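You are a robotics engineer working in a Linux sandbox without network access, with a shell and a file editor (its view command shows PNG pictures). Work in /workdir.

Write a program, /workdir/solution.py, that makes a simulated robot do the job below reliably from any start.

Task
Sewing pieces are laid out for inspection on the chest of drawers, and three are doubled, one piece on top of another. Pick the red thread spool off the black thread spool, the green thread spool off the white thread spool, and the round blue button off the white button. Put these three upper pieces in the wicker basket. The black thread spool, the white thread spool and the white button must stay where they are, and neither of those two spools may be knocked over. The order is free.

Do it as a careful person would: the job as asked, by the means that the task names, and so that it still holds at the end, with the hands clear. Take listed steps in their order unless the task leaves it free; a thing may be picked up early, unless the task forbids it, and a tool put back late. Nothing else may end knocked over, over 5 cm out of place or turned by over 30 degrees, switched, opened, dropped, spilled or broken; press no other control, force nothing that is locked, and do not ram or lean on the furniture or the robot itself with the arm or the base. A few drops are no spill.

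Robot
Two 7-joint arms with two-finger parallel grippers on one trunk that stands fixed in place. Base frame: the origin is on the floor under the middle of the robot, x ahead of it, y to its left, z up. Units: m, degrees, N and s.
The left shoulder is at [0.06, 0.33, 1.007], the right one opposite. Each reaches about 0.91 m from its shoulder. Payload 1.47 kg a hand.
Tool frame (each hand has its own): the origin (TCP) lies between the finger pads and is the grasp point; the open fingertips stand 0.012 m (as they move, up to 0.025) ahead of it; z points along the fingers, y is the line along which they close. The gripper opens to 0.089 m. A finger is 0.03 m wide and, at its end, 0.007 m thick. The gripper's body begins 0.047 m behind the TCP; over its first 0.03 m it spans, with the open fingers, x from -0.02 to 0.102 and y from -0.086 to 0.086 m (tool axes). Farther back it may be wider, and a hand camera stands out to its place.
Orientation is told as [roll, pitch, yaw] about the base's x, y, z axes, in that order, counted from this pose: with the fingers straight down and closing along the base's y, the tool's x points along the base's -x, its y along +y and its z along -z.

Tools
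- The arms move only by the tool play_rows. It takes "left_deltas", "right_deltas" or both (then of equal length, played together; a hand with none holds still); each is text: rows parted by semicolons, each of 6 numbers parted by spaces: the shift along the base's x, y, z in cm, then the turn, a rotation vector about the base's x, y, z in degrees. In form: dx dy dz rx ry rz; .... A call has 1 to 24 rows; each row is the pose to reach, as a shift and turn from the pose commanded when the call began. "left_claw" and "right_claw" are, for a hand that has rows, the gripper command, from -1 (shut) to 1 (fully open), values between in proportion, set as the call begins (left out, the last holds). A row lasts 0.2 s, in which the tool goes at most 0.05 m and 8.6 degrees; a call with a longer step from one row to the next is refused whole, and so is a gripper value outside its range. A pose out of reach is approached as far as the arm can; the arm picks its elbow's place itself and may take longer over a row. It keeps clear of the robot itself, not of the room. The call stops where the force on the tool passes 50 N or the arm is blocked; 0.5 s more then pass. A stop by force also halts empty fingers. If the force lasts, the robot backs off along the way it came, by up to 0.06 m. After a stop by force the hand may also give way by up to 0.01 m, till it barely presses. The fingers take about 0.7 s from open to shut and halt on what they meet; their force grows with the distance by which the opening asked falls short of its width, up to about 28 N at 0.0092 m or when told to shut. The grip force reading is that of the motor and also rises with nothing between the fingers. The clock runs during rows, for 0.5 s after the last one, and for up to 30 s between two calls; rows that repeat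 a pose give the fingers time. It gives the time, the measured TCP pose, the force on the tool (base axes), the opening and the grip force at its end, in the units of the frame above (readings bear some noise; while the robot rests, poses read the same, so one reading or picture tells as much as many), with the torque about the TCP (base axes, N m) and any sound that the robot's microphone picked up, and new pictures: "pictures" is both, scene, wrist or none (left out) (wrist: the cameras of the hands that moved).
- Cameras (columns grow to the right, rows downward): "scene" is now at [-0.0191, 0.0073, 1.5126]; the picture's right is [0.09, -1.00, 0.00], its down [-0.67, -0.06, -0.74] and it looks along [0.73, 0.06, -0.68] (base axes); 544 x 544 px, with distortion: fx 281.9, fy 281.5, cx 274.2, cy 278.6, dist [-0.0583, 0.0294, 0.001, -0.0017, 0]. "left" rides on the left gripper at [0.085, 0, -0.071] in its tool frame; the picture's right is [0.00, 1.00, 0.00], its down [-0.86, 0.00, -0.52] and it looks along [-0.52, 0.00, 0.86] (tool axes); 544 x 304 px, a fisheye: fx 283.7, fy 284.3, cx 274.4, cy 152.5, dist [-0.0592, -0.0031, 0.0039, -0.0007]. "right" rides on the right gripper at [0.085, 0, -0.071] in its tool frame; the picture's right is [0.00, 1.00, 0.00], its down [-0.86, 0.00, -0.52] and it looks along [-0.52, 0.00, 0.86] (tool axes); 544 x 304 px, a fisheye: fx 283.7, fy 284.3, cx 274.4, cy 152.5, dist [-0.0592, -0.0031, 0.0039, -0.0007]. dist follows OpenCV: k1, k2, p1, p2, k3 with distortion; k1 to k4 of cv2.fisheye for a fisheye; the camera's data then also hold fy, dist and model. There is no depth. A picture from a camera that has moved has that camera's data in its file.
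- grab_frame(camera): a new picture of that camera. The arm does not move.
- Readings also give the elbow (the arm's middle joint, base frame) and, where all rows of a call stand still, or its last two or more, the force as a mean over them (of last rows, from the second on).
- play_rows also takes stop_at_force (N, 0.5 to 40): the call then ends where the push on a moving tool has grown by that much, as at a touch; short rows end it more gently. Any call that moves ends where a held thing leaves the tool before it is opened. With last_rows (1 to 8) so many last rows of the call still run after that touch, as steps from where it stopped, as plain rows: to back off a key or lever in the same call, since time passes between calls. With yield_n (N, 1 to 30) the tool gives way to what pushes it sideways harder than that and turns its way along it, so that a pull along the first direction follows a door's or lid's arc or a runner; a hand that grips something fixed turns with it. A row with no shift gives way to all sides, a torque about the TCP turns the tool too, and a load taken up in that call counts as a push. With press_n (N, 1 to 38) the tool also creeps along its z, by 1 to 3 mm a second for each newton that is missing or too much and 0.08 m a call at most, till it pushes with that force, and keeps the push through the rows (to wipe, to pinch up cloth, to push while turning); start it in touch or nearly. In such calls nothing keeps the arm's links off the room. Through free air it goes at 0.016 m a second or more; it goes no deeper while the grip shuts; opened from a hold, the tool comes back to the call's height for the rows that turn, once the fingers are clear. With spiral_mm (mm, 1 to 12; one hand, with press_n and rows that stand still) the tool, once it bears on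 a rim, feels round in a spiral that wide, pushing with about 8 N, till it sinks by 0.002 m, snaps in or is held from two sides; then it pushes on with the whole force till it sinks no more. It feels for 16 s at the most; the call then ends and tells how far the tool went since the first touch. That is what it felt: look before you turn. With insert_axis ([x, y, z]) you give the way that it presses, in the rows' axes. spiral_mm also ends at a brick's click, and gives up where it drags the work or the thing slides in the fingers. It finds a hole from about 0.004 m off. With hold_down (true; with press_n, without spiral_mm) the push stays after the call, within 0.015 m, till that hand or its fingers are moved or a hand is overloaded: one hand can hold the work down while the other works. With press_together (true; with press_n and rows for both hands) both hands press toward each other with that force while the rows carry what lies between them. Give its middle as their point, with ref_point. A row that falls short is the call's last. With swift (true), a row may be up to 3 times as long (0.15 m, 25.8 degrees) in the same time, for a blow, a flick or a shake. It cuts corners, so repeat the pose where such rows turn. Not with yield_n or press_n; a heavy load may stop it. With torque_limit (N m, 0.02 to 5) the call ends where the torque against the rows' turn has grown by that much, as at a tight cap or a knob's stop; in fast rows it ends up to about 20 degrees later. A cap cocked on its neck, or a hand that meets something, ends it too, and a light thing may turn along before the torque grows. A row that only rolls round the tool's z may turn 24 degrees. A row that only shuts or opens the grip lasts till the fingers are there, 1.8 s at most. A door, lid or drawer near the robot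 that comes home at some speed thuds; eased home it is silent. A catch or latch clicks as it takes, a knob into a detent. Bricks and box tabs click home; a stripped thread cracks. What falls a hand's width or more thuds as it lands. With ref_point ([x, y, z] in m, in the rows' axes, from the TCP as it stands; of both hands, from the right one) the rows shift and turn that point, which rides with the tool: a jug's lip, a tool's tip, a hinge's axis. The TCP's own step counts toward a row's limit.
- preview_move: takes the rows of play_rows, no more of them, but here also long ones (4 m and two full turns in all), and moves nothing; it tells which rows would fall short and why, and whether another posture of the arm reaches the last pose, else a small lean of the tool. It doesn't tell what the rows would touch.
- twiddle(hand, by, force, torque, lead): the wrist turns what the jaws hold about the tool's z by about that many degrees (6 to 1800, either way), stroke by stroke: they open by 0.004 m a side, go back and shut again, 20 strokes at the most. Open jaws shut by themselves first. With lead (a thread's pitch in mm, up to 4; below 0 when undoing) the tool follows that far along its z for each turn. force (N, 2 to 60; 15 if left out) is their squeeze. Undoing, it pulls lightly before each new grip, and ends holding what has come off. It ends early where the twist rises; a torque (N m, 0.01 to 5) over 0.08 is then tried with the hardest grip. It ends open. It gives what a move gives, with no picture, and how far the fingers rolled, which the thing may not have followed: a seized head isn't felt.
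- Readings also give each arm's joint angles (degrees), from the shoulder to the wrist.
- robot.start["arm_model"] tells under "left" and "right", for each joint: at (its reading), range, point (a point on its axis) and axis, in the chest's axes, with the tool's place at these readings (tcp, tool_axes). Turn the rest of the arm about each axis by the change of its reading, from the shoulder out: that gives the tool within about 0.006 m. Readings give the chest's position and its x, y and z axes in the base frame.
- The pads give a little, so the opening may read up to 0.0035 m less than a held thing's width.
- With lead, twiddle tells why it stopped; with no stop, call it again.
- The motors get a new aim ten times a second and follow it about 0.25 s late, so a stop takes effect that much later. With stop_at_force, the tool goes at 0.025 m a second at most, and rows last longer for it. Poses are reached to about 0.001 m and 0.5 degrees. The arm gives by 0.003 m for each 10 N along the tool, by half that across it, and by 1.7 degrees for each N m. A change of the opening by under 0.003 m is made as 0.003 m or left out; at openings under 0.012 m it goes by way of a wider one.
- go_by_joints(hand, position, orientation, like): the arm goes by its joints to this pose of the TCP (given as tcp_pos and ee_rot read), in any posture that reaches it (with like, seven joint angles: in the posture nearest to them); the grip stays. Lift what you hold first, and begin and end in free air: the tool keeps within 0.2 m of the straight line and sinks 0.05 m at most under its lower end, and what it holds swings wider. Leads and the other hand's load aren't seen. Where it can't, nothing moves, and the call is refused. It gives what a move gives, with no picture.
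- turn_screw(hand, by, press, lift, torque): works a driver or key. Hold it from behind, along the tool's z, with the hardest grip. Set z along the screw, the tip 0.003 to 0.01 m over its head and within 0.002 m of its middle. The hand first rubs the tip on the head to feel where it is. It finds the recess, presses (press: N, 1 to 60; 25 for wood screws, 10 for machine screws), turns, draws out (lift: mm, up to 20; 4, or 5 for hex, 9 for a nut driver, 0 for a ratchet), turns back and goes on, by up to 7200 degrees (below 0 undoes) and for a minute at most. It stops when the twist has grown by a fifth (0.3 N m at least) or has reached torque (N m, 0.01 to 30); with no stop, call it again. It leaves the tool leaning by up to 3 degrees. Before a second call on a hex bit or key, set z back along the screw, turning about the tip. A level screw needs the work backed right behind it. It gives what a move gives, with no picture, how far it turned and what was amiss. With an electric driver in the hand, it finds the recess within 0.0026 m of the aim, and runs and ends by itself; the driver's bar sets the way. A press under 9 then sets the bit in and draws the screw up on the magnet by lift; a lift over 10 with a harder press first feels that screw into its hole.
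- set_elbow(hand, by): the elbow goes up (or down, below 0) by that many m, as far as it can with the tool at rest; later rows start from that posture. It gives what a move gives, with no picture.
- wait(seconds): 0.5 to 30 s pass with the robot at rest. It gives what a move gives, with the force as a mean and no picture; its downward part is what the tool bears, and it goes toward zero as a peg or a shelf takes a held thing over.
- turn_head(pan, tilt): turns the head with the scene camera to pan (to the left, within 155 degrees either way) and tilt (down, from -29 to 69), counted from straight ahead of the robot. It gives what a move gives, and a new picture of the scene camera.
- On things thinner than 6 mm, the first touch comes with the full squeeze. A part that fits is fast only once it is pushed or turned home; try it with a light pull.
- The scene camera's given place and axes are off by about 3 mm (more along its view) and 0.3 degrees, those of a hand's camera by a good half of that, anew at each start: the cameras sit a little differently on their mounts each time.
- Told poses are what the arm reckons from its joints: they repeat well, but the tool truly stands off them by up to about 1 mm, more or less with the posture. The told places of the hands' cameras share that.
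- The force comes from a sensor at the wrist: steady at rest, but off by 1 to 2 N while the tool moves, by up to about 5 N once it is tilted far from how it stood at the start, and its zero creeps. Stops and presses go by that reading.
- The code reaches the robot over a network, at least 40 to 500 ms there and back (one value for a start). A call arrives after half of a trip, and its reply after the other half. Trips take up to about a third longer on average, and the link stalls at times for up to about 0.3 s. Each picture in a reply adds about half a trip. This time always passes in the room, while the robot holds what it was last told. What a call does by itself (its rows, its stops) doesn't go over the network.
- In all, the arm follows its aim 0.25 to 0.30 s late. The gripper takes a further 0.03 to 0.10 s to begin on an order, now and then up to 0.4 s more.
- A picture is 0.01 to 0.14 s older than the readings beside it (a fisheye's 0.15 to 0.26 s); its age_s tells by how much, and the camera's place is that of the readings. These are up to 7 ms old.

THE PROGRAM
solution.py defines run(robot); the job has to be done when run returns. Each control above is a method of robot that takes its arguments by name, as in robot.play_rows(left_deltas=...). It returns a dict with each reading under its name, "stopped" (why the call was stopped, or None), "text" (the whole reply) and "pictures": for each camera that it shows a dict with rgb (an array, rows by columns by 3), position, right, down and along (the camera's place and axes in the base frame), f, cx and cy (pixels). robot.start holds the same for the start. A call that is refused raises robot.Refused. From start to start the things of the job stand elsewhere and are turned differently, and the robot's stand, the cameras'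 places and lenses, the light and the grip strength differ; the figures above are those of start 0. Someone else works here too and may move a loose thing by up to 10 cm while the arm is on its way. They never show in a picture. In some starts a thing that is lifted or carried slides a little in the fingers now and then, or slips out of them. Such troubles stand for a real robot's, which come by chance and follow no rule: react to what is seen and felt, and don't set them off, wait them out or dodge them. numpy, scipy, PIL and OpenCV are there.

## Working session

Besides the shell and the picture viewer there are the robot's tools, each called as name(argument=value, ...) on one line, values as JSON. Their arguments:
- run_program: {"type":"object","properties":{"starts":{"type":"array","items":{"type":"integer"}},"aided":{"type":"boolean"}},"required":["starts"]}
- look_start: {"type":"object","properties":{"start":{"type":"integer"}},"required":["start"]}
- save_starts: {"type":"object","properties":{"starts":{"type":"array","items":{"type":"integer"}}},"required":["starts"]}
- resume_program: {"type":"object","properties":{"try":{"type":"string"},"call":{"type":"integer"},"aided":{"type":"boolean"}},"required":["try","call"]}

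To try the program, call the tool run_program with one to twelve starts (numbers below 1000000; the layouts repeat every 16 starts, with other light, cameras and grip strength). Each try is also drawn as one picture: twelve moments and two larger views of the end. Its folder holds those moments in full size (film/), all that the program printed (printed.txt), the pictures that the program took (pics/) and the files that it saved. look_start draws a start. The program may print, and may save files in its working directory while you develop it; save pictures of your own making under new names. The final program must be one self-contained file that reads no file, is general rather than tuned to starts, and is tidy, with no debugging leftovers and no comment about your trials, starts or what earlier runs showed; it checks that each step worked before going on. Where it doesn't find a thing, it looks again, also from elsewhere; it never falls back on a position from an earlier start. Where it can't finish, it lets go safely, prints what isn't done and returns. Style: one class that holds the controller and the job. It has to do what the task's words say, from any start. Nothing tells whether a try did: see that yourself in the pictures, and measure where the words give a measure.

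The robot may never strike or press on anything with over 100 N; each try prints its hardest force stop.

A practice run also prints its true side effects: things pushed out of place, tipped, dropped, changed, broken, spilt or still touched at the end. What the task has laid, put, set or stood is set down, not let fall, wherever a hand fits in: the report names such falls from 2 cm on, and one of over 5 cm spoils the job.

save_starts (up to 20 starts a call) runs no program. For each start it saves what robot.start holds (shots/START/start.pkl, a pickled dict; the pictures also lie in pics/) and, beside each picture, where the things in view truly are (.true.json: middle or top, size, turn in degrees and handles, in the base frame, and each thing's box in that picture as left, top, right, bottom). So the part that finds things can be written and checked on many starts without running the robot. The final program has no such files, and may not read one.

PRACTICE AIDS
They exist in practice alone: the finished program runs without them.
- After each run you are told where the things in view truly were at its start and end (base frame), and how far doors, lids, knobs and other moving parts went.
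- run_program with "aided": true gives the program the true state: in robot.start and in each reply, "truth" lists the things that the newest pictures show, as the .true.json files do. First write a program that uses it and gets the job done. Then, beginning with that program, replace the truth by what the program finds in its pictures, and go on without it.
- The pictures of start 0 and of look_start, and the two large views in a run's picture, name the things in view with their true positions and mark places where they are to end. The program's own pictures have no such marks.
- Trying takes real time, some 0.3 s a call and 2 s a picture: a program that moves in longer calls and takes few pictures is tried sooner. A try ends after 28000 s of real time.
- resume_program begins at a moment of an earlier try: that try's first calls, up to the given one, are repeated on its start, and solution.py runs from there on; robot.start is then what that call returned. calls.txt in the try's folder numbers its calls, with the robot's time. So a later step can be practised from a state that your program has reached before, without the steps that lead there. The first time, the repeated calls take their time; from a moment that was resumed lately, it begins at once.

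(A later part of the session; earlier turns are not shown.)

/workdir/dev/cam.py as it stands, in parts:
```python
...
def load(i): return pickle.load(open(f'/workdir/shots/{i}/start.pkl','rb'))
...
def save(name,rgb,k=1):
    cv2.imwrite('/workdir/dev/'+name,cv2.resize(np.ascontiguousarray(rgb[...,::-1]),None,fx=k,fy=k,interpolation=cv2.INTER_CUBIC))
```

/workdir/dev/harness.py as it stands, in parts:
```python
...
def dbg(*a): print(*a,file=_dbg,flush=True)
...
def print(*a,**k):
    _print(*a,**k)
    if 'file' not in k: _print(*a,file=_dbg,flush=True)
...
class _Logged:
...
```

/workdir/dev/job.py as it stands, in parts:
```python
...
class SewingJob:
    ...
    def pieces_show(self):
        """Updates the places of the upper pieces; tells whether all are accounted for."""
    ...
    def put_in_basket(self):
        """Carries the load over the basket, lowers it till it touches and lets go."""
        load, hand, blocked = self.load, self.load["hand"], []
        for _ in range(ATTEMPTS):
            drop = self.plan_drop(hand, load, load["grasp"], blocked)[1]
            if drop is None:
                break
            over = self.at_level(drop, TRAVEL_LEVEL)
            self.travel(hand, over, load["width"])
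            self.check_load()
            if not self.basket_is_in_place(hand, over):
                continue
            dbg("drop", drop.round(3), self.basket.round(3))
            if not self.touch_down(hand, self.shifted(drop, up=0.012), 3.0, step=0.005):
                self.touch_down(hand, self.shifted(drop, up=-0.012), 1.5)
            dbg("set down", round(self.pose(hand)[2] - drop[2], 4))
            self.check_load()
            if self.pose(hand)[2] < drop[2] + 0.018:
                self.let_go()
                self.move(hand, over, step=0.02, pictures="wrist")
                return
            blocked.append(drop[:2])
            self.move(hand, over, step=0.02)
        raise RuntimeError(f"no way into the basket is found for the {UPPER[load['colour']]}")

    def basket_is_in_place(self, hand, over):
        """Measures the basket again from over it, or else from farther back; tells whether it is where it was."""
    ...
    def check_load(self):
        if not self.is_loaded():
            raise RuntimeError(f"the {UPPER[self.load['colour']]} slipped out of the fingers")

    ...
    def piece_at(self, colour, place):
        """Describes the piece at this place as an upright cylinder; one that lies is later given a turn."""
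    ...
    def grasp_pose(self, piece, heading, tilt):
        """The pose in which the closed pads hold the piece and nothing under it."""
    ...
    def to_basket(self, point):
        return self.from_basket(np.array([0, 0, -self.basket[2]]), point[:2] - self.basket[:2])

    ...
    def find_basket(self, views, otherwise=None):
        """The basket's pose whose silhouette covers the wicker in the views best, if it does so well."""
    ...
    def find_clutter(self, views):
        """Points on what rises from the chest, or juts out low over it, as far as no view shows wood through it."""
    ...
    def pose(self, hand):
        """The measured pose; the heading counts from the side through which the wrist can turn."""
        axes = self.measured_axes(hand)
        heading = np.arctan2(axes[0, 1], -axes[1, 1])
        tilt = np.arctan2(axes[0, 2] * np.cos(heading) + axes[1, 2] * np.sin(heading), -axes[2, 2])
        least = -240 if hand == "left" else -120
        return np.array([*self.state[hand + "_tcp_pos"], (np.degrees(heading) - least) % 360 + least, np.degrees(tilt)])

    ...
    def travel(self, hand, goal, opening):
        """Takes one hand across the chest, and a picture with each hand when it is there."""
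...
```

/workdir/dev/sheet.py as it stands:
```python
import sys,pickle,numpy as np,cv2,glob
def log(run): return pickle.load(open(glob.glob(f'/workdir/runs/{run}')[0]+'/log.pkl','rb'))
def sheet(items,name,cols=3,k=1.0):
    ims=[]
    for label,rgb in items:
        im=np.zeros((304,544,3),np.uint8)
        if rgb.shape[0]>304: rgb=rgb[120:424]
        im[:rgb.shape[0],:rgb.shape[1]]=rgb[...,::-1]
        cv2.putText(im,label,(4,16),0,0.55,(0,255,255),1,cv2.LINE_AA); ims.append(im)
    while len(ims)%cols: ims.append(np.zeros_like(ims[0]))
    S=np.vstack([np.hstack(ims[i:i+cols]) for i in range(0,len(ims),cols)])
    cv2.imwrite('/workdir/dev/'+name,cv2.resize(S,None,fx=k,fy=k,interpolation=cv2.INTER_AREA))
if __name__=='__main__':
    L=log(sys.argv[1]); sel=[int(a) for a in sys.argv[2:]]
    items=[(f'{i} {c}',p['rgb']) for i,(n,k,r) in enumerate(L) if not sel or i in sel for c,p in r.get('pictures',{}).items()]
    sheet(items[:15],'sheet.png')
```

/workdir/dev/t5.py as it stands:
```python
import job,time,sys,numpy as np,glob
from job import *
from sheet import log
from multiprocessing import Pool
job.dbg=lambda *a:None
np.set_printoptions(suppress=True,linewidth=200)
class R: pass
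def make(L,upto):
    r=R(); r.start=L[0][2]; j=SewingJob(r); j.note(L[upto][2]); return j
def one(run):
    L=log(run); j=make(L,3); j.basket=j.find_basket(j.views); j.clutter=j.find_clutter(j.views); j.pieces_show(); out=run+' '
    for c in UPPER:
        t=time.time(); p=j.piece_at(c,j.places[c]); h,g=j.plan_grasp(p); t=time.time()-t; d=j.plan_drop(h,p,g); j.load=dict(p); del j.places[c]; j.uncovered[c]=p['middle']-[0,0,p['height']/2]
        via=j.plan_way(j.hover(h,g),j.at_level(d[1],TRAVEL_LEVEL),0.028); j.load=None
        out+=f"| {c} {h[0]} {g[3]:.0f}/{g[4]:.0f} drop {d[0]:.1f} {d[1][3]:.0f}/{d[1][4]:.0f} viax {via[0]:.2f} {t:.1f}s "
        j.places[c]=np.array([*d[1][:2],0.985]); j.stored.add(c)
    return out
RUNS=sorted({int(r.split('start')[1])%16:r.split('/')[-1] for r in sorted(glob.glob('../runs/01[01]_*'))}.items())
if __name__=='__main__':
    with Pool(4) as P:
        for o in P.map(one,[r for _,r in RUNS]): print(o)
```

```bash
cd /workdir/runs/034_start124 && cat printed.txt | cut -c1-300; ls pics | tr '\n' ' '; python3 - <<'E'
import json
for n in ['049_right','050_right','052_right','073_right']:
    d=json.load(open(f'pics/{n}.json')); print(n,{k:d[k] for k in d if k in('position','along','right','down')})
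from PIL import Image
a=Image.open('film/06_103s.png'); b=Image.open('film/10_199s.png'); print(a.size)
W=Image.new('RGB',(1088,544+304))
W.paste(a.resize((544,544)),(0,0)); W.paste(b.resize((544,544)),(544,0))
W.paste(Image.open('pics/050_right.png'),(0,544)); W.paste(Image.open('pics/052_right.png'),(544,544))
W.save('/workdir/dev/look124.png')
E
cat /workdir/dev/harness.py; cat /workdir/dev/mkfinal.sh
```

```text
Setback: stopped in row 4 (left hand): the held thing left the tool; the commanded pose is now the measured one
Setback: the right hand did not get to where it was sent
Done: all three upper pieces are in the basket.
000_left.json 000_left.png 000_right.json 000_right.png 000_scene.json 000_scene.png 002_scene.json 002_scene.png 004_left.json 004_left.png 004_right.json 004_right.png 004_scene.json 004_scene.png 005_left.json 005_left.png 005_right.json 005_right.png 007_left.json 007_left.png 014_left.json 014_left.png 015_left.json 015_left.png 015_right.json 015_right.png 021_left.json 021_left.png 025_left.json 025_left.png 025_right.json 025_right.png 025_scene.json 025_scene.png 026_left.json 026_left.png 026_right.json 026_right.png 028_left.json 028_left.png 033_left.json 033_left.png 035_left.json 035_left.png 035_right.json 035_right.png 038_left.json 038_left.png 038_right.json 038_right.png 038_scene.json 038_scene.png 039_left.json 039_left.png 039_right.json 039_right.png 042_left.json 042_left.png 042_right.json 042_right.png 043_right.json 043_right.png 049_right.json 049_right.png 050_left.json 050_left.png 050_right.json 050_right.png 052_left.json 052_left.png 052_right.json 052_right.png 063_left.json 063_left.png 063_right.json 063_right.png 063_scene.json 063_scene.png 064_left.json 064_left.png 064_right.json 064_right.png 065_left.json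 065_left.png 070_left.json 070_left.png 073_left.json 073_left.png 073_right.json 073_right.png 078_left.json 078_left.png 082_left.json 082_left.png 082_right.json 082_right.png 082_scene.json 082_scene.png 083_left.json 083_left.png 083_right.json 083_right.png 085_left.json 085_left.png 085_right.json 085_right.png 087_right.json 087_right.png 092_right.json 092_right.png 093_left.json 093_left.png 093_right.json 093_right.png 098_right.json 098_right.png 102_left.json 102_left.png 102_right.json 102_right.png 102_scene.json 102_scene.png 049_right {'position': [0.5976, -0.0072, 1.1973], 'right': [0.9987, 0.0513, 0.0017], 'down': [0.0509, -0.9862, -0.1576], 'along': [-0.0064, 0.1575, -0.9875]}
050_right {'position': [0.6512, 0.1648, 1.1945], 'right': [0.8754, -0.4835, -0.0026], 'down': [-0.4822, -0.8726, -0.0778], 'along': [0.0353, 0.0693, -0.9969]}
052_right {'position': [0.5976, -0.0077, 1.1975], 'right': [0.999, 0.045, 0.0038], 'down': [0.0451, -0.9864, -0.158], 'along': [-0.0034, 0.158, -0.9875]}
073_right {'position': [0.4311, -0.3869, 1.3252], 'right': [0.5259, -0.8506, -0.0026], 'down': [-0.6811, -0.4193, -0.6001], 'along': [0.5094, 0.3174, -0.7999]}
(640, 400)


import pickle as _pickle
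_dbg=open('debug.txt','w')
def dbg(*a): print(*a,file=_dbg,flush=True)
_print=print
def print(*a,**k):
    _print(*a,**k)
    if 'file' not in k: _print(*a,file=_dbg,flush=True)
np.set_printoptions(suppress=True,linewidth=200)
class _Logged:
    def __init__(s, robot): s._r=robot; s.log=[('start',{},dict(robot.start))]; s.start=robot.start; s.Refused=robot.Refused
    def __getattr__(s,name):
        f=getattr(s._r,name)
        def g(**kw):
            rep=f(**kw); s.log.append((name,kw,{k:v for k,v in rep.items()}))
            if rep.get('stopped') and 'changed by as much' not in rep['stopped']: dbg('  STOP call',len(s.log)-1,rep['stopped'],rep.get('heard'))
            if rep.get('pictures'): dbg('        call',len(s.log)-1,list(rep['pictures']))
            return rep
        return g
def run(robot):
    r=_Logged(robot)
    try: SewingJob(r).run()
    finally: _pickle.dump(r.log,open('log.pkl','wb'))
#!/bin/bash
grep -v '^ *dbg(' /workdir/dev/job.py > /workdir/solution.py
python3 -m py_compile /workdir/solution.py && rm -rf /workdir/__pycache__
grep -n 'dbg\|truth\|open(' /workdir/solution.py
python3 -m pyflakes /workdir/solution.py 2>&1 | head
awk 'length>125{print FILENAME": "FNR": "length}' /workdir/solution.py
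wc -l /workdir/solution.py
```

View /workdir/dev/look124.png

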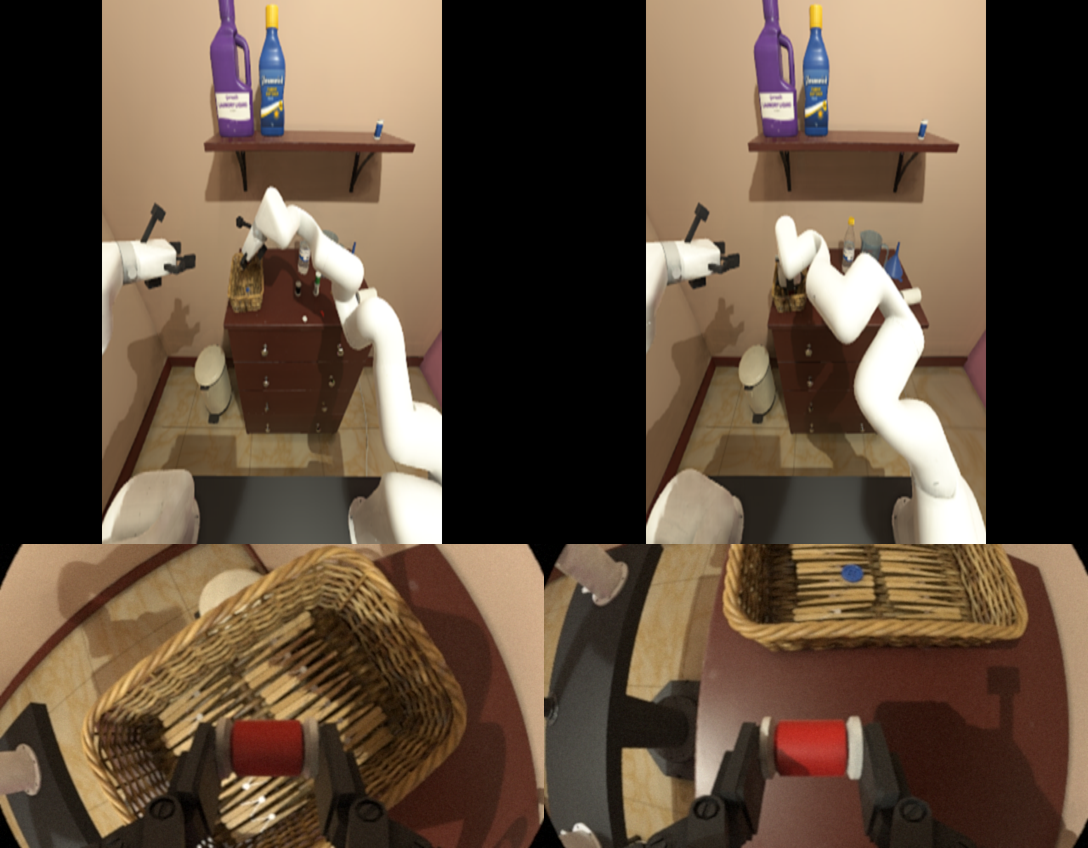

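```bash
cd /workdir && cat > solution.py <<'E'
def run(robot):
    print(robot.start["text"][:1800])
E
```

```text
(no output)
```

resume_program(try="034_start124", call=37)

```text
start 124: the program ran to its end; ended at 103 s after 0 calls; force stops 0; side effects: thread is still touched; picture: runs/035_start124/film.png
truly, at the start (base frame, m): button middle [0.513, -0.15, 0.955], turned 180.0 degrees; peg basket middle [0.653, 0.15, 0.99], turned 6.0 degrees; thread spool middle [0.633, -0.13, 1.014], turned 180.0 degrees; thread spool middle [0.633, -0.23, 1.014], turned 180.0 degrees; thread spool middle [0.633, -0.13, 0.971], turned -180.0 degrees; thread spool middle [0.633, -0.23, 0.971], turned -180.0 degrees; clothes peg middle [0.601, 0.185, 0.963], turned -174.0 degrees; clothes peg middle [0.606, 0.168, 0.963], turned -176.0 degrees; sprung jaw of the clothes peg middle [0.595, 0.191, 0.963], turned to -0.0 degrees (shut 0.0, open 16.0); sprung jaw of the clothes peg middle [0.599, 0.175, 0.963], turned to -0.0 degrees (shut 0.0, open 16.0); sprung jaw of the clothes peg middle [0.606, 0.106, 0.963], turned to -0.0 degrees (shut 0.0, open 16.0); clothes peg middle [0.613, 0.1, 0.963], turned -172.0 degrees; sprung jaw of the clothes peg middle [0.606, 0.089, 0.963], turned to -0.0 degrees (shut 0.0, open 16.0); clothes peg middle [0.612, 0.152, 0.963], turned -174.0 degrees; sprung jaw of the clothes peg middle [0.606, 0.158, 0.963], turned to -0.0 degrees (shut 0.0, open 16.0); clothes peg middle [0.612, 0.083, 0.963], turned -174.0 degrees
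truly, at the end (base frame, m): button middle [0.629, 0.146, 0.97], turned 165.0 degrees; peg basket middle [0.653, 0.15, 0.99], turned 6.0 degrees; thread spool middle [0.646, 0.15, 1.07], turned 60.0 degrees; thread spool middle [0.633, -0.23, 1.014], turned 180.0 degrees; thread spool middle [0.633, -0.13, 0.971], turned 180.0 degrees; thread spool middle [0.633, -0.23, 0.971], turned -180.0 degrees; button middle [0.513, -0.15, 0.952], turned -180.0 degrees; sprung jaw of the clothes peg middle [0.62, 0.134, 0.963], turned to -0.0 degrees (shut 0.0, open 16.0); clothes peg middle [0.614, 0.141, 0.963], turned 5.0 degrees; clothes peg middle [0.614, 0.124, 0.963], turned 8.0 degrees; sprung jaw of the clothes peg middle [0.621, 0.118, 0.963], turned to -0.0 degrees (shut 0.0, open 16.0); clothes peg middle [0.612, 0.151, 0.963], turned -174.0 degrees; sprung jaw of the clothes peg middle [0.605, 0.157, 0.963], turned to -0.0 degrees (shut 0.0, open 16.0); sprung jaw of the clothes peg middle [0.606, 0.106, 0.963], turned to -0.0 degrees (shut 0.0, open 16.0); clothes peg middle [0.606, 0.168, 0.963], turned -176.0 degrees; clothes peg middle [0.613, 0.1, 0.963], turned -172.0 degrees
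truly, parts that move: sprung jaw of the clothes peg turns from 0 (shut) to 16 (open) degrees: -0 at the start, -0 to -0 on the way, -0 at the end; sprung jaw of the clothes peg turns from 0 (shut) to 16 (open) degrees: -0 at the start, -0 to -0 on the way, -0 at the end; sprung jaw of the clothes peg turns from 0 (shut) to 16 (open) degrees: -0 at the start, -0 to -0 on the way, -0 at the end; sprung jaw of the clothes peg turns from 0 (shut) to 16 (open) degrees: -0 at the start, -0 to -0 on the way, -0 at the end; sprung jaw of the clothes peg turns from 0 (shut) to 16 (open) degrees: -0 at the start, -0 to -0 on the way, -0 at the end; roll of the lint roller turns from 0 (shut) to 360 (open) degrees: -0 at the start, -0 to -0 on the way, -0 at the end; sprung jaw of the clothes peg turns from 0 (shut) to 16 (open) degrees: -0 at the start, -0 to -0 on the way, -0 at the end; sprung jaw of the clothes peg turns from 0 (shut) to 16 (open) degrees: -0 at the start, -0 to -0 on the way, -0 at the end
time: 103.1
left_tcp_pos: [0.4598, 0.3304, 1.2199]
left_ee_rot: [-0.8, 67.8, 144.4]
left_contact_force: [1.3, 0.1, -1.7]
left_torque: [-0.16, -0.1, -0.08]
left_gripper_width: 0.0888
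left_grasp_force: 0.0
left_joint angles: [-1.8, -46.4, -12.2, 140.5, 54.7, 46.2, -74.8]
left_elbow: [-0.1172, 0.3361, 1.2459]
right_tcp_pos: [0.6379, 0.1394, 1.0875]
right_ee_rot: [-0.1, 35.5, -118.9]
right_contact_force: [2.1, 1.4, 1.4]
right_torque: [-0.28, 0.3, 0.11]
right_gripper_width: 0.0432
right_grasp_force: 16.3
right_joint angles: [175.5, -61.4, -91.8, 63.9, -63.4, 65.2, 0.5]
right_elbow: [0.3209, -0.2978, 1.146]
right hand out of reach, approached as far as the arm can: row 7 (row 7: joint 1 at its end (1 is at the shoulder); short by 0.03 m and 6.0 degrees)
left joints allow a turn about the tool's z of: [180.0, -260.0]
right joints allow a turn about the tool's z of: [170.0, -170.0]
chest position: [0.0001, 0.0001, 1.007]
chest axes: [[1.0, -0.0001, 0.0], [0.0001, 1.0, -0.0001], [0.0, 0.0001, 1.0]]
head pan, tilt: [0.1, 37.9]
```

```bash
cd /workdir && cp dev/solution_033.py solution.py && cmp solution.py runs/034_start124/solution.py && echo restored
```

```text
restored
```

```bash
cd /workdir && cp dev/job.py dev/job_033.py && grep -n -A28 'def put_in_basket' dev/job.py && python3 - <<'E'
p='/workdir/dev/job.py'
s=open(p).read()
old='''            self.travel(hand, over, load["width"])
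            self.check_load()
            if not self.basket_is_in_place(hand, over):
'''
new='''            try:
                self.travel(hand, over, load["width"])
            except RuntimeError:
                if self.state["stopped"]:
                    raise
                blocked.append(drop[:2])  # the arm falls short of this spot
                continue
            self.check_load()
            if not self.basket_is_in_place(hand, over):
'''
assert s.count(old)==1
open(p,'w').write(s.replace(old,new))
E
cat dev/job.py dev/harness.py > solution.py
```

```text
231:    def put_in_basket(self):
232-        """Carries the load over the basket, lowers it till it touches and lets go."""
233-        load, hand, blocked = self.load, self.load["hand"], []
234-        for _ in range(ATTEMPTS):
235-            drop = self.plan_drop(hand, load, load["grasp"], blocked)[1]
236-            if drop is None:
237-                break
238-            over = self.at_level(drop, TRAVEL_LEVEL)
239-            self.travel(hand, over, load["width"])
240-            self.check_load()
241-            if not self.basket_is_in_place(hand, over):
242-                continue
243-            dbg("drop", drop.round(3), self.basket.round(3))
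244-            if not self.touch_down(hand, self.shifted(drop, up=0.012), 3.0, step=0.005):
245-                self.touch_down(hand, self.shifted(drop, up=-0.012), 1.5)
246-            dbg("set down", round(self.pose(hand)[2] - drop[2], 4))
247-            self.check_load()
248-            if self.pose(hand)[2] < drop[2] + 0.018:
249-                self.let_go()
250-                self.move(hand, over, step=0.02, pictures="wrist")
251-                return
252-            blocked.append(drop[:2])
253-            self.move(hand, over, step=0.02)
254-        raise RuntimeError(f"no way into the basket is found for the {UPPER[load['colour']]}")
255-
256-    def basket_is_in_place(self, hand, over):
257-        """Measures the basket again from over it, or else from farther back; tells whether it is where it was."""
258-        seen = self.find_basket(self.views[-2:])
259-        if seen is None:
```

run_program(starts=[124], aided=false)

```text
start 124: the program ran to its end; ended at 146 s after 53 calls; force stops 0; side effects: none; picture: runs/036_start124/film.png
truly, at the start (base frame, m): button middle [0.513, -0.15, 0.955], turned 180.0 degrees; peg basket middle [0.653, 0.15, 0.99], turned 6.0 degrees; thread spool middle [0.633, -0.13, 1.014], turned 180.0 degrees; thread spool middle [0.633, -0.23, 1.014], turned 180.0 degrees; thread spool middle [0.633, -0.13, 0.971], turned -180.0 degrees; thread spool middle [0.633, -0.23, 0.971], turned -180.0 degrees; clothes peg middle [0.601, 0.185, 0.963], turned -174.0 degrees; clothes peg middle [0.606, 0.168, 0.963], turned -176.0 degrees; sprung jaw of the clothes peg middle [0.595, 0.191, 0.963], turned to -0.0 degrees (shut 0.0, open 16.0); sprung jaw of the clothes peg middle [0.599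, 0.175, 0.963], turned to -0.0 degrees (shut 0.0, open 16.0); sprung jaw of the clothes peg middle [0.606, 0.106, 0.963], turned to -0.0 degrees (shut 0.0, open 16.0); clothes peg middle [0.613, 0.1, 0.963], turned -172.0 degrees; sprung jaw of the clothes peg middle [0.606, 0.089, 0.963], turned to -0.0 degrees (shut 0.0, open 16.0); clothes peg middle [0.612, 0.152, 0.963], turned -174.0 degrees; sprung jaw of the clothes peg middle [0.606, 0.158, 0.963], turned to -0.0 degrees (shut 0.0, open 16.0); clothes peg middle [0.612, 0.083, 0.963], turned -174.0 degrees
truly, at the end (base frame, m): button middle [0.629, 0.146, 0.97], turned 165.0 degrees; peg basket middle [0.653, 0.15, 0.99], turned 6.0 degrees; thread spool middle [0.673, 0.155, 0.989], turned 177.0 degrees; thread spool middle [0.701, 0.152, 0.989], turned -136.0 degrees; thread spool middle [0.633, -0.13, 0.971], turned -180.0 degrees; thread spool middle [0.633, -0.23, 0.971], turned 180.0 degrees; button middle [0.513, -0.15, 0.952], turned -180.0 degrees; lint roller middle [0.577, -0.429, 0.976], turned -80.0 degrees; roll of the lint roller middle [0.586, -0.482, 0.976], turned to -0.0 degrees (shut 0.0, open 360.0); broken half button middle [0.535, -0.243, 0.952], turned -150.0 degrees; sprung jaw of the clothes peg middle [0.601, 0.209, 0.963], turned to -0.0 degrees (shut 0.0, open 16.0); clothes peg middle [0.608, 0.203, 0.963], turned -172.0 degrees; button middle [0.638, -0.352, 0.952], turned -130.0 degrees; sprung jaw of the clothes peg middle [0.595, 0.191, 0.963], turned to -0.0 degrees (shut 0.0, open 16.0); button middle [0.633, -0.322, 0.952], turned -80.0 degrees; clothes peg middle [0.601, 0.185, 0.963], turned -174.0 degrees
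truly, parts that move: sprung jaw of the clothes peg turns from 0 (shut) to 16 (open) degrees: -0 at the start, -0 to -0 on the way, -0 at the end; sprung jaw of the clothes peg turns from 0 (shut) to 16 (open) degrees: -0 at the start, -0 to -0 on the way, -0 at the end; sprung jaw of the clothes peg turns from 0 (shut) to 16 (open) degrees: -0 at the start, -0 to -0 on the way, -0 at the end; sprung jaw of the clothes peg turns from 0 (shut) to 16 (open) degrees: -0 at the start, -0 to -0 on the way, -0 at the end; sprung jaw of the clothes peg turns from 0 (shut) to 16 (open) degrees: -0 at the start, -0 to -0 on the way, -0 at the end; roll of the lint roller turns from 0 (shut) to 360 (open) degrees: -0 at the start, -0 to -0 on the way, -0 at the end; sprung jaw of the clothes peg turns from 0 (shut) to 16 (open) degrees: -0 at the start, -0 to -0 on the way, -0 at the end; top chest drawer slides from 0 (shut) to 343 (open) mm: 0 at the start, 0 to 0 on the way, 0 at the end
Done: all three upper pieces are in the basket.
```

```bash
cd /workdir && ls dev | tr '\n' ' '; echo; grep -l 'resum\|unfold' dev/*.py | tr '\n' ' '; python3 - <<'E'
import pickle,glob
p=sorted(glob.glob('/workdir/shots/*/start.pkl'))[0]
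s=pickle.load(open(p,'rb'))
print(p,{h:s['arm_model'][h]['point'][0] for h in ('left','right')}, s['arm_model']['right']['range'])
E
```

```text
a.png b.png base.py brief.sh calls.py cam.py creep.py creep2.py endstate.py force_drop.py harness.py inject.py job.py job_033.py job_v1.py job_v2.py job_v3.py job_v4.py joints.py kin.py look124.png mkfinal.sh mkreplay.py mkresume.py moved.py noise.py probe_button.py probe_carry.py probe_hold.py right0.png right1.png scene0.png scene1.png scene2.png scene3.png sheet.png sheet.py slips.py solution_033.py summ.py t1.py t10.py t2.py t3.py t4.py t5.py t5b.py t5c.py t6.py t6_blue.pkl t6_green.pkl t7.py t8.py t9.py truth.py 
dev/job.py dev/job_033.py dev/job_v1.py dev/job_v2.py dev/job_v3.py dev/job_v4.py dev/mkresume.py dev/probe_button.py dev/probe_hold.py dev/solution_033.py /workdir/shots/0/start.pkl {'left': [0.06, 0.33, 0.0], 'right': [0.06, -0.33, 0.0]} [[-175.0, 175.0], [-116.0, 118.0], [-175.0, 175.0], [-3.0, 181.0], [-175.0, 175.0], [-95.0, 178.0], [-175.0, 175.0]]
```

```bash
cd /workdir && cat dev/mkresume.py; echo ------; cat dev/mkreplay.py
```

```text
import sys,re
from t5 import *
run,cols=sys.argv[1],sys.argv[2].split(',')
L=log(run); j=make(L,3); j.basket=j.find_basket(j.views); j.clutter=j.find_clutter(j.views); j.pieces_show()
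unc={c:(lambda p:(p['middle']-[0,0,p['height']/2]).round(4).tolist())(j.piece_at(c,j.places[c])) for c in cols}
st=L[0][2]
s=open('job.py').read()+open('harness.py').read()+f'''
class _Resumed(SewingJob):
    def unfold(s): pass
def run(robot):
    r=_Logged(robot); r.start=dict(robot.start,arm_model={{h:{{'point':[p]}} for h,p in {({h:list(map(float,st['arm_model'][h]['point'][0])) for h in PARK})!r}.items()}})
    r.start['chest position']={list(map(float,st['chest position']))!r}
    j=_Resumed(r); j.uncovered={{c:np.array(p) for c,p in {unc!r}.items()}}; j.cast={({k:tuple(map(float,v)) for k,v in j.cast.items()})!r}
    try: j.run()
    finally: _pickle.dump(r.log,open('log.pkl','wb'))
'''
open('/workdir/solution.py','w').write(s)
------
import sys
from sheet import log
run,a,b,back,down=sys.argv[1],int(sys.argv[2]),int(sys.argv[3]),float(sys.argv[4]),float(sys.argv[5])
L=log(run); calls=[{k:v for k,v in L[i][1].items() if not k.startswith('right')} for i in range(a,b+1)]
s=open('probe_carry.py').read().split('def run')[0]
s+=f'''
CALLS={calls!r}
def run(robot):
    show(robot.start)
    h=np.radians(robot.start['left_ee_rot'][2]-180); c,s=np.cos(h),np.sin(h)
    go(robot,[-{back}*c,-{back}*s,-{down},0,0,0],3)
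    for k in CALLS:
        r=robot.play_rows(**k); show(r)
        if r['stopped']: break
    go(robot,[0]*6,16,pictures='both')
'''
open('/workdir/solution.py','w').write(s)
```

```bash
cd /workdir/dev && python3 mkresume.py 036_start124 blue,red && tail -12 ../solution.py | cut -c1-260
```

```text
Traceback (most recent call last):
  File "/workdir/dev/mkresume.py", line 4, in <module>
    L=log(run); j=make(L,3); j.basket=j.find_basket(j.views); j.clutter=j.find_clutter(j.views); j.pieces_show()
                                                                        ~~~~~~~~~~~~~~^^^^^^^^^
  File "/workdir/dev/job.py", line 832, in find_clutter
    bare = np.flatnonzero((wood[..., 0] >= 2).sum(axis=0) > 10)
                           ~~~~^^^^^^^^
TypeError: 'int' object is not subscriptable
```

```bash
cd /workdir/dev && sed -i 's/j=make(L,3)/j=make(L,4)/' mkresume.py && python3 mkresume.py 036_start124 blue,red && tail -9 ../solution.py | cut -c1-300
```

```text
class _Resumed(SewingJob):
    def unfold(s): pass
def run(robot):
    r=_Logged(robot); r.start=dict(robot.start,arm_model={h:{'point':[p]} for h,p in {'left': [0.06, 0.33, 0.0], 'right': [0.06, -0.33, 0.0]}.items()})
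    r.start['chest position']=[0.0001, 0.0, 1.007]
    j=_Resumed(r); j.uncovered={c:np.array(p) for c,p in {'blue': [0.5102, -0.1496, 0.9535], 'red': [0.6286, -0.1298, 0.993]}.items()}; j.cast={'scene': (-0.021087315082550018, -0.041967610120773324), 'right': (0.018796894550323517, -0.05595530033111573), 'left': (-0.005341317653655975, -0.029216954
    try: j.run()
    finally: _pickle.dump(r.log,open('log.pkl','wb'))
```

resume_program(try="034_start124", call=29)

```text
start 124: the program ran to its end; ended at 172 s after 33 calls; force stops 0; side effects: none; picture: runs/037_start124/film.png
truly, at the start (base frame, m): button middle [0.513, -0.15, 0.955], turned 180.0 degrees; peg basket middle [0.653, 0.15, 0.99], turned 6.0 degrees; thread spool middle [0.633, -0.13, 1.014], turned 180.0 degrees; thread spool middle [0.633, -0.23, 1.014], turned 180.0 degrees; thread spool middle [0.633, -0.13, 0.971], turned -180.0 degrees; thread spool middle [0.633, -0.23, 0.971], turned -180.0 degrees; clothes peg middle [0.601, 0.185, 0.963], turned -174.0 degrees; clothes peg middle [0.606, 0.168, 0.963], turned -176.0 degrees; sprung jaw of the clothes peg middle [0.595, 0.191, 0.963], turned to -0.0 degrees (shut 0.0, open 16.0); sprung jaw of the clothes peg middle [0.599, 0.175, 0.963], turned to -0.0 degrees (shut 0.0, open 16.0); sprung jaw of the clothes peg middle [0.606, 0.106, 0.963], turned to -0.0 degrees (shut 0.0, open 16.0); clothes peg middle [0.613, 0.1, 0.963], turned -172.0 degrees; sprung jaw of the clothes peg middle [0.606, 0.089, 0.963], turned to -0.0 degrees (shut 0.0, open 16.0); clothes peg middle [0.612, 0.152, 0.963], turned -174.0 degrees; sprung jaw of the clothes peg middle [0.606, 0.158, 0.963], turned to -0.0 degrees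 (shut 0.0, open 16.0); clothes peg middle [0.612, 0.083, 0.963], turned -174.0 degrees
truly, at the end (base frame, m): button middle [0.629, 0.146, 0.97], turned 165.0 degrees; peg basket middle [0.653, 0.15, 0.99], turned 6.0 degrees; thread spool middle [0.66, 0.189, 0.978], turned 77.0 degrees; thread spool middle [0.696, 0.159, 0.989], turned 159.0 degrees; thread spool middle [0.633, -0.13, 0.971], turned 180.0 degrees; thread spool middle [0.633, -0.23, 0.971], turned 180.0 degrees; button middle [0.513, -0.15, 0.952], turned -180.0 degrees; lint roller middle [0.577, -0.429, 0.976], turned -80.0 degrees; roll of the lint roller middle [0.586, -0.482, 0.976], turned to -0.0 degrees (shut 0.0, open 360.0); broken half button middle [0.535, -0.243, 0.952], turned -150.0 degrees; sprung jaw of the clothes peg middle [0.601, 0.209, 0.963], turned to -0.0 degrees (shut 0.0, open 16.0); clothes peg middle [0.608, 0.203, 0.963], turned -171.0 degrees; sprung jaw of the clothes peg middle [0.595, 0.191, 0.963], turned to -0.0 degrees (shut 0.0, open 16.0); button middle [0.638, -0.352, 0.952], turned -130.0 degrees; button middle [0.633, -0.322, 0.952], turned -80.0 degrees; clothes peg middle [0.601, 0.184, 0.963], turned -174.0 degrees
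truly, parts that move: sprung jaw of the clothes peg turns from 0 (shut) to 16 (open) degrees: -0 at the start, -0 to -0 on the way, -0 at the end; sprung jaw of the clothes peg turns from 0 (shut) to 16 (open) degrees: -0 at the start, -0 to -0 on the way, -0 at the end; sprung jaw of the clothes peg turns from 0 (shut) to 16 (open) degrees: -0 at the start, -0 to -0 on the way, -0 at the end; sprung jaw of the clothes peg turns from 0 (shut) to 16 (open) degrees: -0 at the start, -0 to -0 on the way, -0 at the end; sprung jaw of the clothes peg turns from 0 (shut) to 16 (open) degrees: -0 at the start, -0 to -0 on the way, -0 at the end; roll of the lint roller turns from 0 (shut) to 360 (open) degrees: -0 at the start, -0 to -0 on the way, -0 at the end; sprung jaw of the clothes peg turns from 0 (shut) to 16 (open) degrees: -0 at the start, -0 to -0 on the way, -0 at the end; sprung jaw of the clothes peg turns from 0 (shut) to 16 (open) degrees: -0 at the start, -0 to -0 on the way, -0 at the end
Done: all three upper pieces are in the basket.
```

```bash
cd /workdir/runs/037_start124 && cut -c1-200 debug.txt; python3 - <<'E'
import pickle,numpy as np
L=pickle.load(open('log.pkl','rb'))
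for i,(n,k,r) in enumerate(L[:22]):
    t=[l for l in r.get('text','').splitlines() if 'reach' in l]
    print(i,n,round(r['time'],1),np.round(r['right_tcp_pos'],3),r['right_joint angles'],t[0][:130] if t else '')
E
```

```text
        call 2 ['scene', 'right', 'left']
    basket [0.6528 0.1476 5.8062] 0.0668 0.062
survey 83.9 [0.653 0.148 5.806] {'green': array([ 0.6269, -0.2295,  1.0125]), 'blue': array([0.6309, 0.1446, 0.968 ]), 'red': array([0.5978, 0.0373, 0.9758])} ['blue']
        call 3 ['right', 'left']
    lying area 568
    lying [0.6032 0.0391 0.964 ] -173.1
    right 25.59 [ 0.604  0.032  0.98  94.203 25.   ]
pick red right [ 0.604  0.032  0.98  94.203 25.   ] False -173.1450263734854
        call 5 ['right', 'left']
    basket [0.6516 0.1506 4.8216] 0.0339 0.058
    lying area 691
    lying [0.5954 0.0432 0.964 ] -168.1
        call 6 ['right']
    lying area 602
    lying [0.5964 0.0409 0.964 ] 178.5
gripped 0.0477 [0.8, 0.3, 1.2] [-0.0002 -0.0006  0.0001  0.0383  0.0002]
        call 10 ['right']
        call 11 ['right', 'left']
    basket [0.6513 0.1525 4.9471] 0.0353 0.128
drop [ 0.644  0.169  0.996 55.716 35.   ] [0.653 0.148 5.806]
set down 0.0009
        call 15 ['right']
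        call 18 ['scene', 'right', 'left']
    basket [0.6532 0.147  5.3972] 0.0639 0.106
survey 131.8 [0.653 0.147 5.397] {'green': array([ 0.6269, -0.2295,  1.0125]), 'blue': array([0.6251, 0.1509, 0.968 ]), 'red': array([0.6598, 0.1894, 0.986 ])} ['blue', 'red']
    left 5.79 [  0.627  -0.23    1.031 -44.632  35.   ]
    right 20.53 [ 0.627 -0.23   1.031 10.051 35.   ]
pick green left [  0.627  -0.23    1.031 -44.632  35.   ] True None
        call 19 ['right', 'left']
    basket [0.6494 0.1629 4.7032] 0.0015 0.191
    aim score 0.91
    aim 137.6 [ 0.6339 -0.2305  1.0145]
        call 20 ['left']
    aim score 0.51
    aim 141.9 [ 0.6339 -0.231   1.0145]
gripped 0.0273 [0.2, 0.0, -0.1] [0.0001 0.0002 0.0001 0.2592 0.2006]
        call 24 ['left']
    via [  0.574  -0.121   1.088 -49.959  32.575]
        call 26 ['right', 'left']
    basket [0.6527 0.149  4.6421] 0.025 0.128
drop [  0.699   0.149   1.008 -65.652  25.   ] [0.653 0.147 5.397]
set down 0.0034
        call 30 ['left']
        call 33 ['scene', 'right', 'left']
    basket [0.6526 0.1471 5.392 ] 0.0629 0.128
survey 171.1 [0.653 0.147 5.392] {'green': array([0.6931, 0.1543, 0.986 ]), 'blue': array([0.6314, 0.1445, 0.968 ]), 'red': array([0.6607, 0.1895, 0.986 ])} ['blue', 'red', 'green']
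Done: all three upper pieces are in the basket.
0 start 79.9 [ 0.46  -0.37   1.219] [27.2, -57.4, -34.1, 142.9, 18.4, 32.1, -51.5] 
1 play_rows 82.5 [ 0.46 -0.37  1.22] [27.2, -57.4, -34.0, 142.7, 18.4, 32.2, -51.4] 
2 play_rows 83.9 [ 0.46 -0.37  1.22] [27.2, -57.4, -34.0, 142.7, 18.4, 32.2, -51.4] 
3 play_rows 87.3 [ 0.46 -0.37  1.22] [26.9, -57.2, -33.9, 142.5, 18.3, 32.8, -51.0] 
4 play_rows 89.9 [ 0.46 -0.37  1.22] [26.9, -57.3, -33.8, 142.7, 18.1, 32.3, -51.5] 
5 play_rows 93.7 [ 0.608 -0.019  1.088] [51.9, 33.0, -50.3, 66.5, 50.1, 90.0, -87.0] 
6 play_rows 98.8 [0.599 0.02  1.015] [57.3, 35.7, -49.0, 74.6, 51.5, 81.5, -93.1] 
7 play_rows 101.8 [0.596 0.033 0.98 ] [65.9, 34.8, -52.8, 85.4, 54.2, 69.6, -83.8] 
8 play_rows 104.0 [0.596 0.033 0.98 ] [65.9, 34.8, -52.8, 85.3, 54.2, 69.6, -83.9] 
9 play_rows 105.6 [0.596 0.034 0.995] [65.5, 34.1, -52.9, 83.7, 53.1, 71.1, -82.5] 
10 play_rows 107.8 [ 0.592 -0.017  1.088] [63.7, 27.0, -56.9, 78.2, 47.1, 81.2, -80.2] 
11 play_rows 110.8 [0.644 0.17  1.088] [64.9, 48.1, -55.9, 55.2, 59.1, 63.5, -38.4] 
12 play_rows 115.4 [0.644 0.169 1.008] [68.7, 48.5, -52.2, 67.7, 61.6, 52.8, -45.3] 
13 play_rows 118.2 [0.644 0.169 0.997] [69.6, 49.7, -53.6, 68.5, 63.4, 52.4, -46.0] 
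14 play_rows 120.0 [0.644 0.17  0.997] [68.8, 48.9, -51.6, 68.6, 61.6, 51.6, -45.5] 
15 play_rows 122.2 [0.644 0.169 1.087] [63.5, 46.8, -52.2, 55.2, 55.6, 62.4, -37.7] 
16 play_rows 126.4 [ 0.459 -0.37   1.22 ] [123.3, 44.0, -166.0, 136.2, 77.7, 78.8, -88.4] 
17 go_by_joints 130.4 [ 0.459 -0.37   1.22 ] [12.8, -50.4, -25.5, 140.9, 38.6, 39.0, -65.8] 
18 play_rows 131.8 [ 0.46 -0.37  1.22] [13.0, -50.1, -25.7, 140.7, 38.6, 39.0, -65.8] 
19 play_rows 137.6 [ 0.46 -0.37  1.22] [13.1, -50.3, -25.6, 140.9, 38.6, 38.6, -66.3] 
20 play_rows 141.9 [ 0.46 -0.37  1.22] [13.0, -50.4, -25.6, 140.9, 38.6, 38.6, -66.3] 
21 play_rows 143.3 [ 0.46 -0.37  1.22] [13.0, -50.4, -25.6, 140.9, 38.6, 38.6, -66.3] 
```

```bash
cd /workdir/dev && cat > mkcarry.py <<'E'
from t5 import *
L=log('037_start124'); j=make(L,2); j.basket=j.find_basket(j.views); j.clutter=j.find_clutter(j.views); j.pieces_show()
s=open('job.py').read()+open('harness.py').read()+f'''
class _Resumed(SewingJob):
    def unfold(s):
        here=s.pose("right"); dbg("here",here.round(3),s.state["right_joint angles"])
        piece=dict(s.piece_at("red",np.array([0.5964,0.0409,0.964])),middle=np.array([0.5964,0.0409,0.964]),turn=here[3]+90)
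        s.load=dict(piece,hand="right",grasp=s.grasp_pose(piece,here[3],25),width=s.state["right_gripper_width"])
        s.entries["right"]=here
        s.put_in_basket()
def run(robot):
    r=_Logged(robot); r.start=dict(robot.start,arm_model={{'left':{{'point':[[0.06,0.33,0]]}},'right':{{'point':[[0.06,-0.33,0]]}}}})
    j=_Resumed(r); j.uncovered={{'blue':np.array([0.5102,-0.1496,0.9535]),'red':np.array([0.6286,-0.1298,0.993])}}
    j.cast={({k:tuple(map(float,v)) for k,v in j.cast.items()})!r}
    j.basket=np.array({j.basket.tolist()!r}); j.clutter=np.array({j.clutter.round(3).tolist()!r})
    j.places={{'green':np.array({j.places['green'].tolist()!r}),'blue':np.array({j.places['blue'].tolist()!r})}}
    j.stored={{'blue':j.to_basket(j.places['blue'])}}
    try: j.run()
    finally: _pickle.dump(r.log,open('log.pkl','wb'))
'''
open('/workdir/solution.py','w').write(s)
E
python3 mkcarry.py && wc ../solution.py
```

```text
   979  24109 196156 ../solution.py
```

resume_program(try="034_start124", call=36)

```text
start 124: the program crashed; ended at 107 s after 3 calls; force stops 0; side effects: thread is still touched; picture: runs/038_start124/film.png
truly, at the start (base frame, m): button middle [0.513, -0.15, 0.955], turned 180.0 degrees; peg basket middle [0.653, 0.15, 0.99], turned 6.0 degrees; thread spool middle [0.633, -0.13, 1.014], turned 180.0 degrees; thread spool middle [0.633, -0.23, 1.014], turned 180.0 degrees; thread spool middle [0.633, -0.13, 0.971], turned -180.0 degrees; thread spool middle [0.633, -0.23, 0.971], turned -180.0 degrees; clothes peg middle [0.601, 0.185, 0.963], turned -174.0 degrees; clothes peg middle [0.606, 0.168, 0.963], turned -176.0 degrees; sprung jaw of the clothes peg middle [0.595, 0.191, 0.963], turned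 to -0.0 degrees (shut 0.0, open 16.0); sprung jaw of the clothes peg middle [0.599, 0.175, 0.963], turned to -0.0 degrees (shut 0.0, open 16.0); sprung jaw of the clothes peg middle [0.606, 0.106, 0.963], turned to -0.0 degrees (shut 0.0, open 16.0); clothes peg middle [0.613, 0.1, 0.963], turned -172.0 degrees; sprung jaw of the clothes peg middle [0.606, 0.089, 0.963], turned to -0.0 degrees (shut 0.0, open 16.0); clothes peg middle [0.612, 0.152, 0.963], turned -174.0 degrees; sprung jaw of the clothes peg middle [0.606, 0.158, 0.963], turned to -0.0 degrees (shut 0.0, open 16.0); clothes peg middle [0.612, 0.083, 0.963], turned -174.0 degrees
truly, at the end (base frame, m): button middle [0.629, 0.146, 0.97], turned 165.0 degrees; peg basket middle [0.653, 0.15, 0.99], turned 6.0 degrees; thread spool middle [0.641, 0.145, 1.06], turned 55.0 degrees; thread spool middle [0.633, -0.23, 1.014], turned 180.0 degrees; thread spool middle [0.633, -0.13, 0.971], turned 180.0 degrees; thread spool middle [0.633, -0.23, 0.971], turned -180.0 degrees; button middle [0.513, -0.15, 0.952], turned -180.0 degrees; sprung jaw of the clothes peg middle [0.62, 0.134, 0.963], turned to -0.0 degrees (shut 0.0, open 16.0); clothes peg middle [0.614, 0.141, 0.963], turned 5.0 degrees; clothes peg middle [0.614, 0.124, 0.963], turned 8.0 degrees; sprung jaw of the clothes peg middle [0.621, 0.118, 0.963], turned to -0.0 degrees (shut 0.0, open 16.0); clothes peg middle [0.612, 0.151, 0.963], turned -174.0 degrees; sprung jaw of the clothes peg middle [0.605, 0.157, 0.963], turned to -0.0 degrees (shut 0.0, open 16.0); sprung jaw of the clothes peg middle [0.606, 0.106, 0.963], turned to -0.0 degrees (shut 0.0, open 16.0); clothes peg middle [0.613, 0.1, 0.963], turned -172.0 degrees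; clothes peg middle [0.606, 0.168, 0.963], turned -176.0 degrees
truly, parts that move: sprung jaw of the clothes peg turns from 0 (shut) to 16 (open) degrees: -0 at the start, -0 to -0 on the way, -0 at the end; sprung jaw of the clothes peg turns from 0 (shut) to 16 (open) degrees: -0 at the start, -0 to -0 on the way, -0 at the end; sprung jaw of the clothes peg turns from 0 (shut) to 16 (open) degrees: -0 at the start, -0 to -0 on the way, -0 at the end; sprung jaw of the clothes peg turns from 0 (shut) to 16 (open) degrees: -0 at the start, -0 to -0 on the way, -0 at the end; sprung jaw of the clothes peg turns from 0 (shut) to 16 (open) degrees: -0 at the start, -0 to -0 on the way, -0 at the end; sprung jaw of the clothes peg turns from 0 (shut) to 16 (open) degrees: -0 at the start, -0 to -0 on the way, -0 at the end; sprung jaw of the clothes peg turns from 0 (shut) to 16 (open) degrees: -0 at the start, -0 to -0 on the way, -0 at the end; sprung jaw of the clothes peg turns from 0 (shut) to 16 (open) degrees: -0 at the start, -0 to -0 on the way, -0 at the end
Traceback (most recent call last):
  File "solution.py", line 978, in run
    try: j.run()
         ~~~~~^^
  File "solution.py", line 62, in run
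    self.unfold()
    ~~~~~~~~~~~^^
  File "solution.py", line 970, in unfold
    s.put_in_basket()
    ~~~~~~~~~~~~~~~^^
  File "solution.py", line 260, in put_in_basket
    raise RuntimeError(f"no way into the basket is found for the {UPPER[load['colour']]}")
RuntimeError: no way into the basket is found for the red thread spool
```

```bash
cd /workdir/runs/038_start124 && cut -c1-200 debug.txt | head -24; python3 - <<'E'
import pickle,numpy as np
L=pickle.load(open('log.pkl','rb'))
for i,(n,k,r) in enumerate(L[:14]):
    t=[l for l in r.get('text','').splitlines() if 'reach' in l]
    print(i,n,round(r['time'],1),np.round(r['right_tcp_pos'],3),r['right_joint angles'],t[0][-90:] if t else '')
E
```

```text
here [ 0.599 -0.028  1.088 92.936 40.1  ] [147.4, -31.8, -113.2, 86.3, 8.3, 62.6, -69.7]
        call 1 ['right', 'left']
        call 2 ['right', 'left']
        call 3 ['right', 'left']
0 start 100.9 [ 0.599 -0.028  1.088] [147.4, -31.8, -113.2, 86.3, 8.3, 62.6, -69.7] 
1 play_rows 103.6 [0.638 0.138 1.088] [175.6, -57.3, -98.0, 64.3, -56.0, 62.0, -2.0] row 6 (row 6: joint 1 at its end (1 is at the shoulder); short by 0.004 m and 1.0 degrees)
2 play_rows 105.4 [0.632 0.136 1.088] [175.3, -59.4, -92.6, 65.7, -65.1, 66.3, 7.4] row 2 (row 2: joint 1 at its end (1 is at the shoulder); short by 0.007 m and 7.0 degrees)
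3 play_rows 106.8 [0.633 0.136 1.088] [175.4, -60.7, -91.0, 65.3, -67.0, 67.4, 7.6] row 1 (row 1: joint 1 at its end (1 is at the shoulder); short by 0.026 m and 3.0 degrees)
```

```bash
cd /workdir && python3 - <<'E'
import pickle,numpy as np
L=pickle.load(open('runs/037_start124/log.pkl','rb'))
for i in (0,5,7,10,11,13): print(i,L[i][2]['right_joint angles'],L[i][2]['right_elbow'])
E
cat > solution.py <<'E'
def run(robot):
    r = robot.start
    print(r["right_joint angles"], r["right_elbow"], r["right_tcp_pos"])
    for by in (0.04, 0.04, 0.04, -0.12, -0.04, -0.04):
        try:
            r = robot.set_elbow(hand="right", by=by)
        except robot.Refused as e:
            print(by, "refused", e); continue
        print(by, r["time"], r["right_joint angles"], r["right_elbow"], r["right_tcp_pos"], r["right_gripper_width"], r["stopped"])
E
```

```text
0 [27.2, -57.4, -34.1, 142.9, 18.4, 32.1, -51.5] [-0.1251, -0.4579, 1.2009]
5 [51.9, 33.0, -50.3, 66.5, 50.1, 90.0, -87.0] [0.2079, -0.207, 1.2351]
7 [65.9, 34.8, -52.8, 85.4, 54.2, 69.6, -83.8] [0.1769, -0.1709, 1.2291]
10 [63.7, 27.0, -56.9, 78.2, 47.1, 81.2, -80.2] [0.1701, -0.2071, 1.2551]
11 [64.9, 48.1, -55.9, 55.2, 59.1, 63.5, -38.4] [0.2, -0.1332, 1.1811]
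13 [69.6, 49.7, -53.6, 68.5, 63.4, 52.4, -46.0] [0.184, -0.1159, 1.1729]
```

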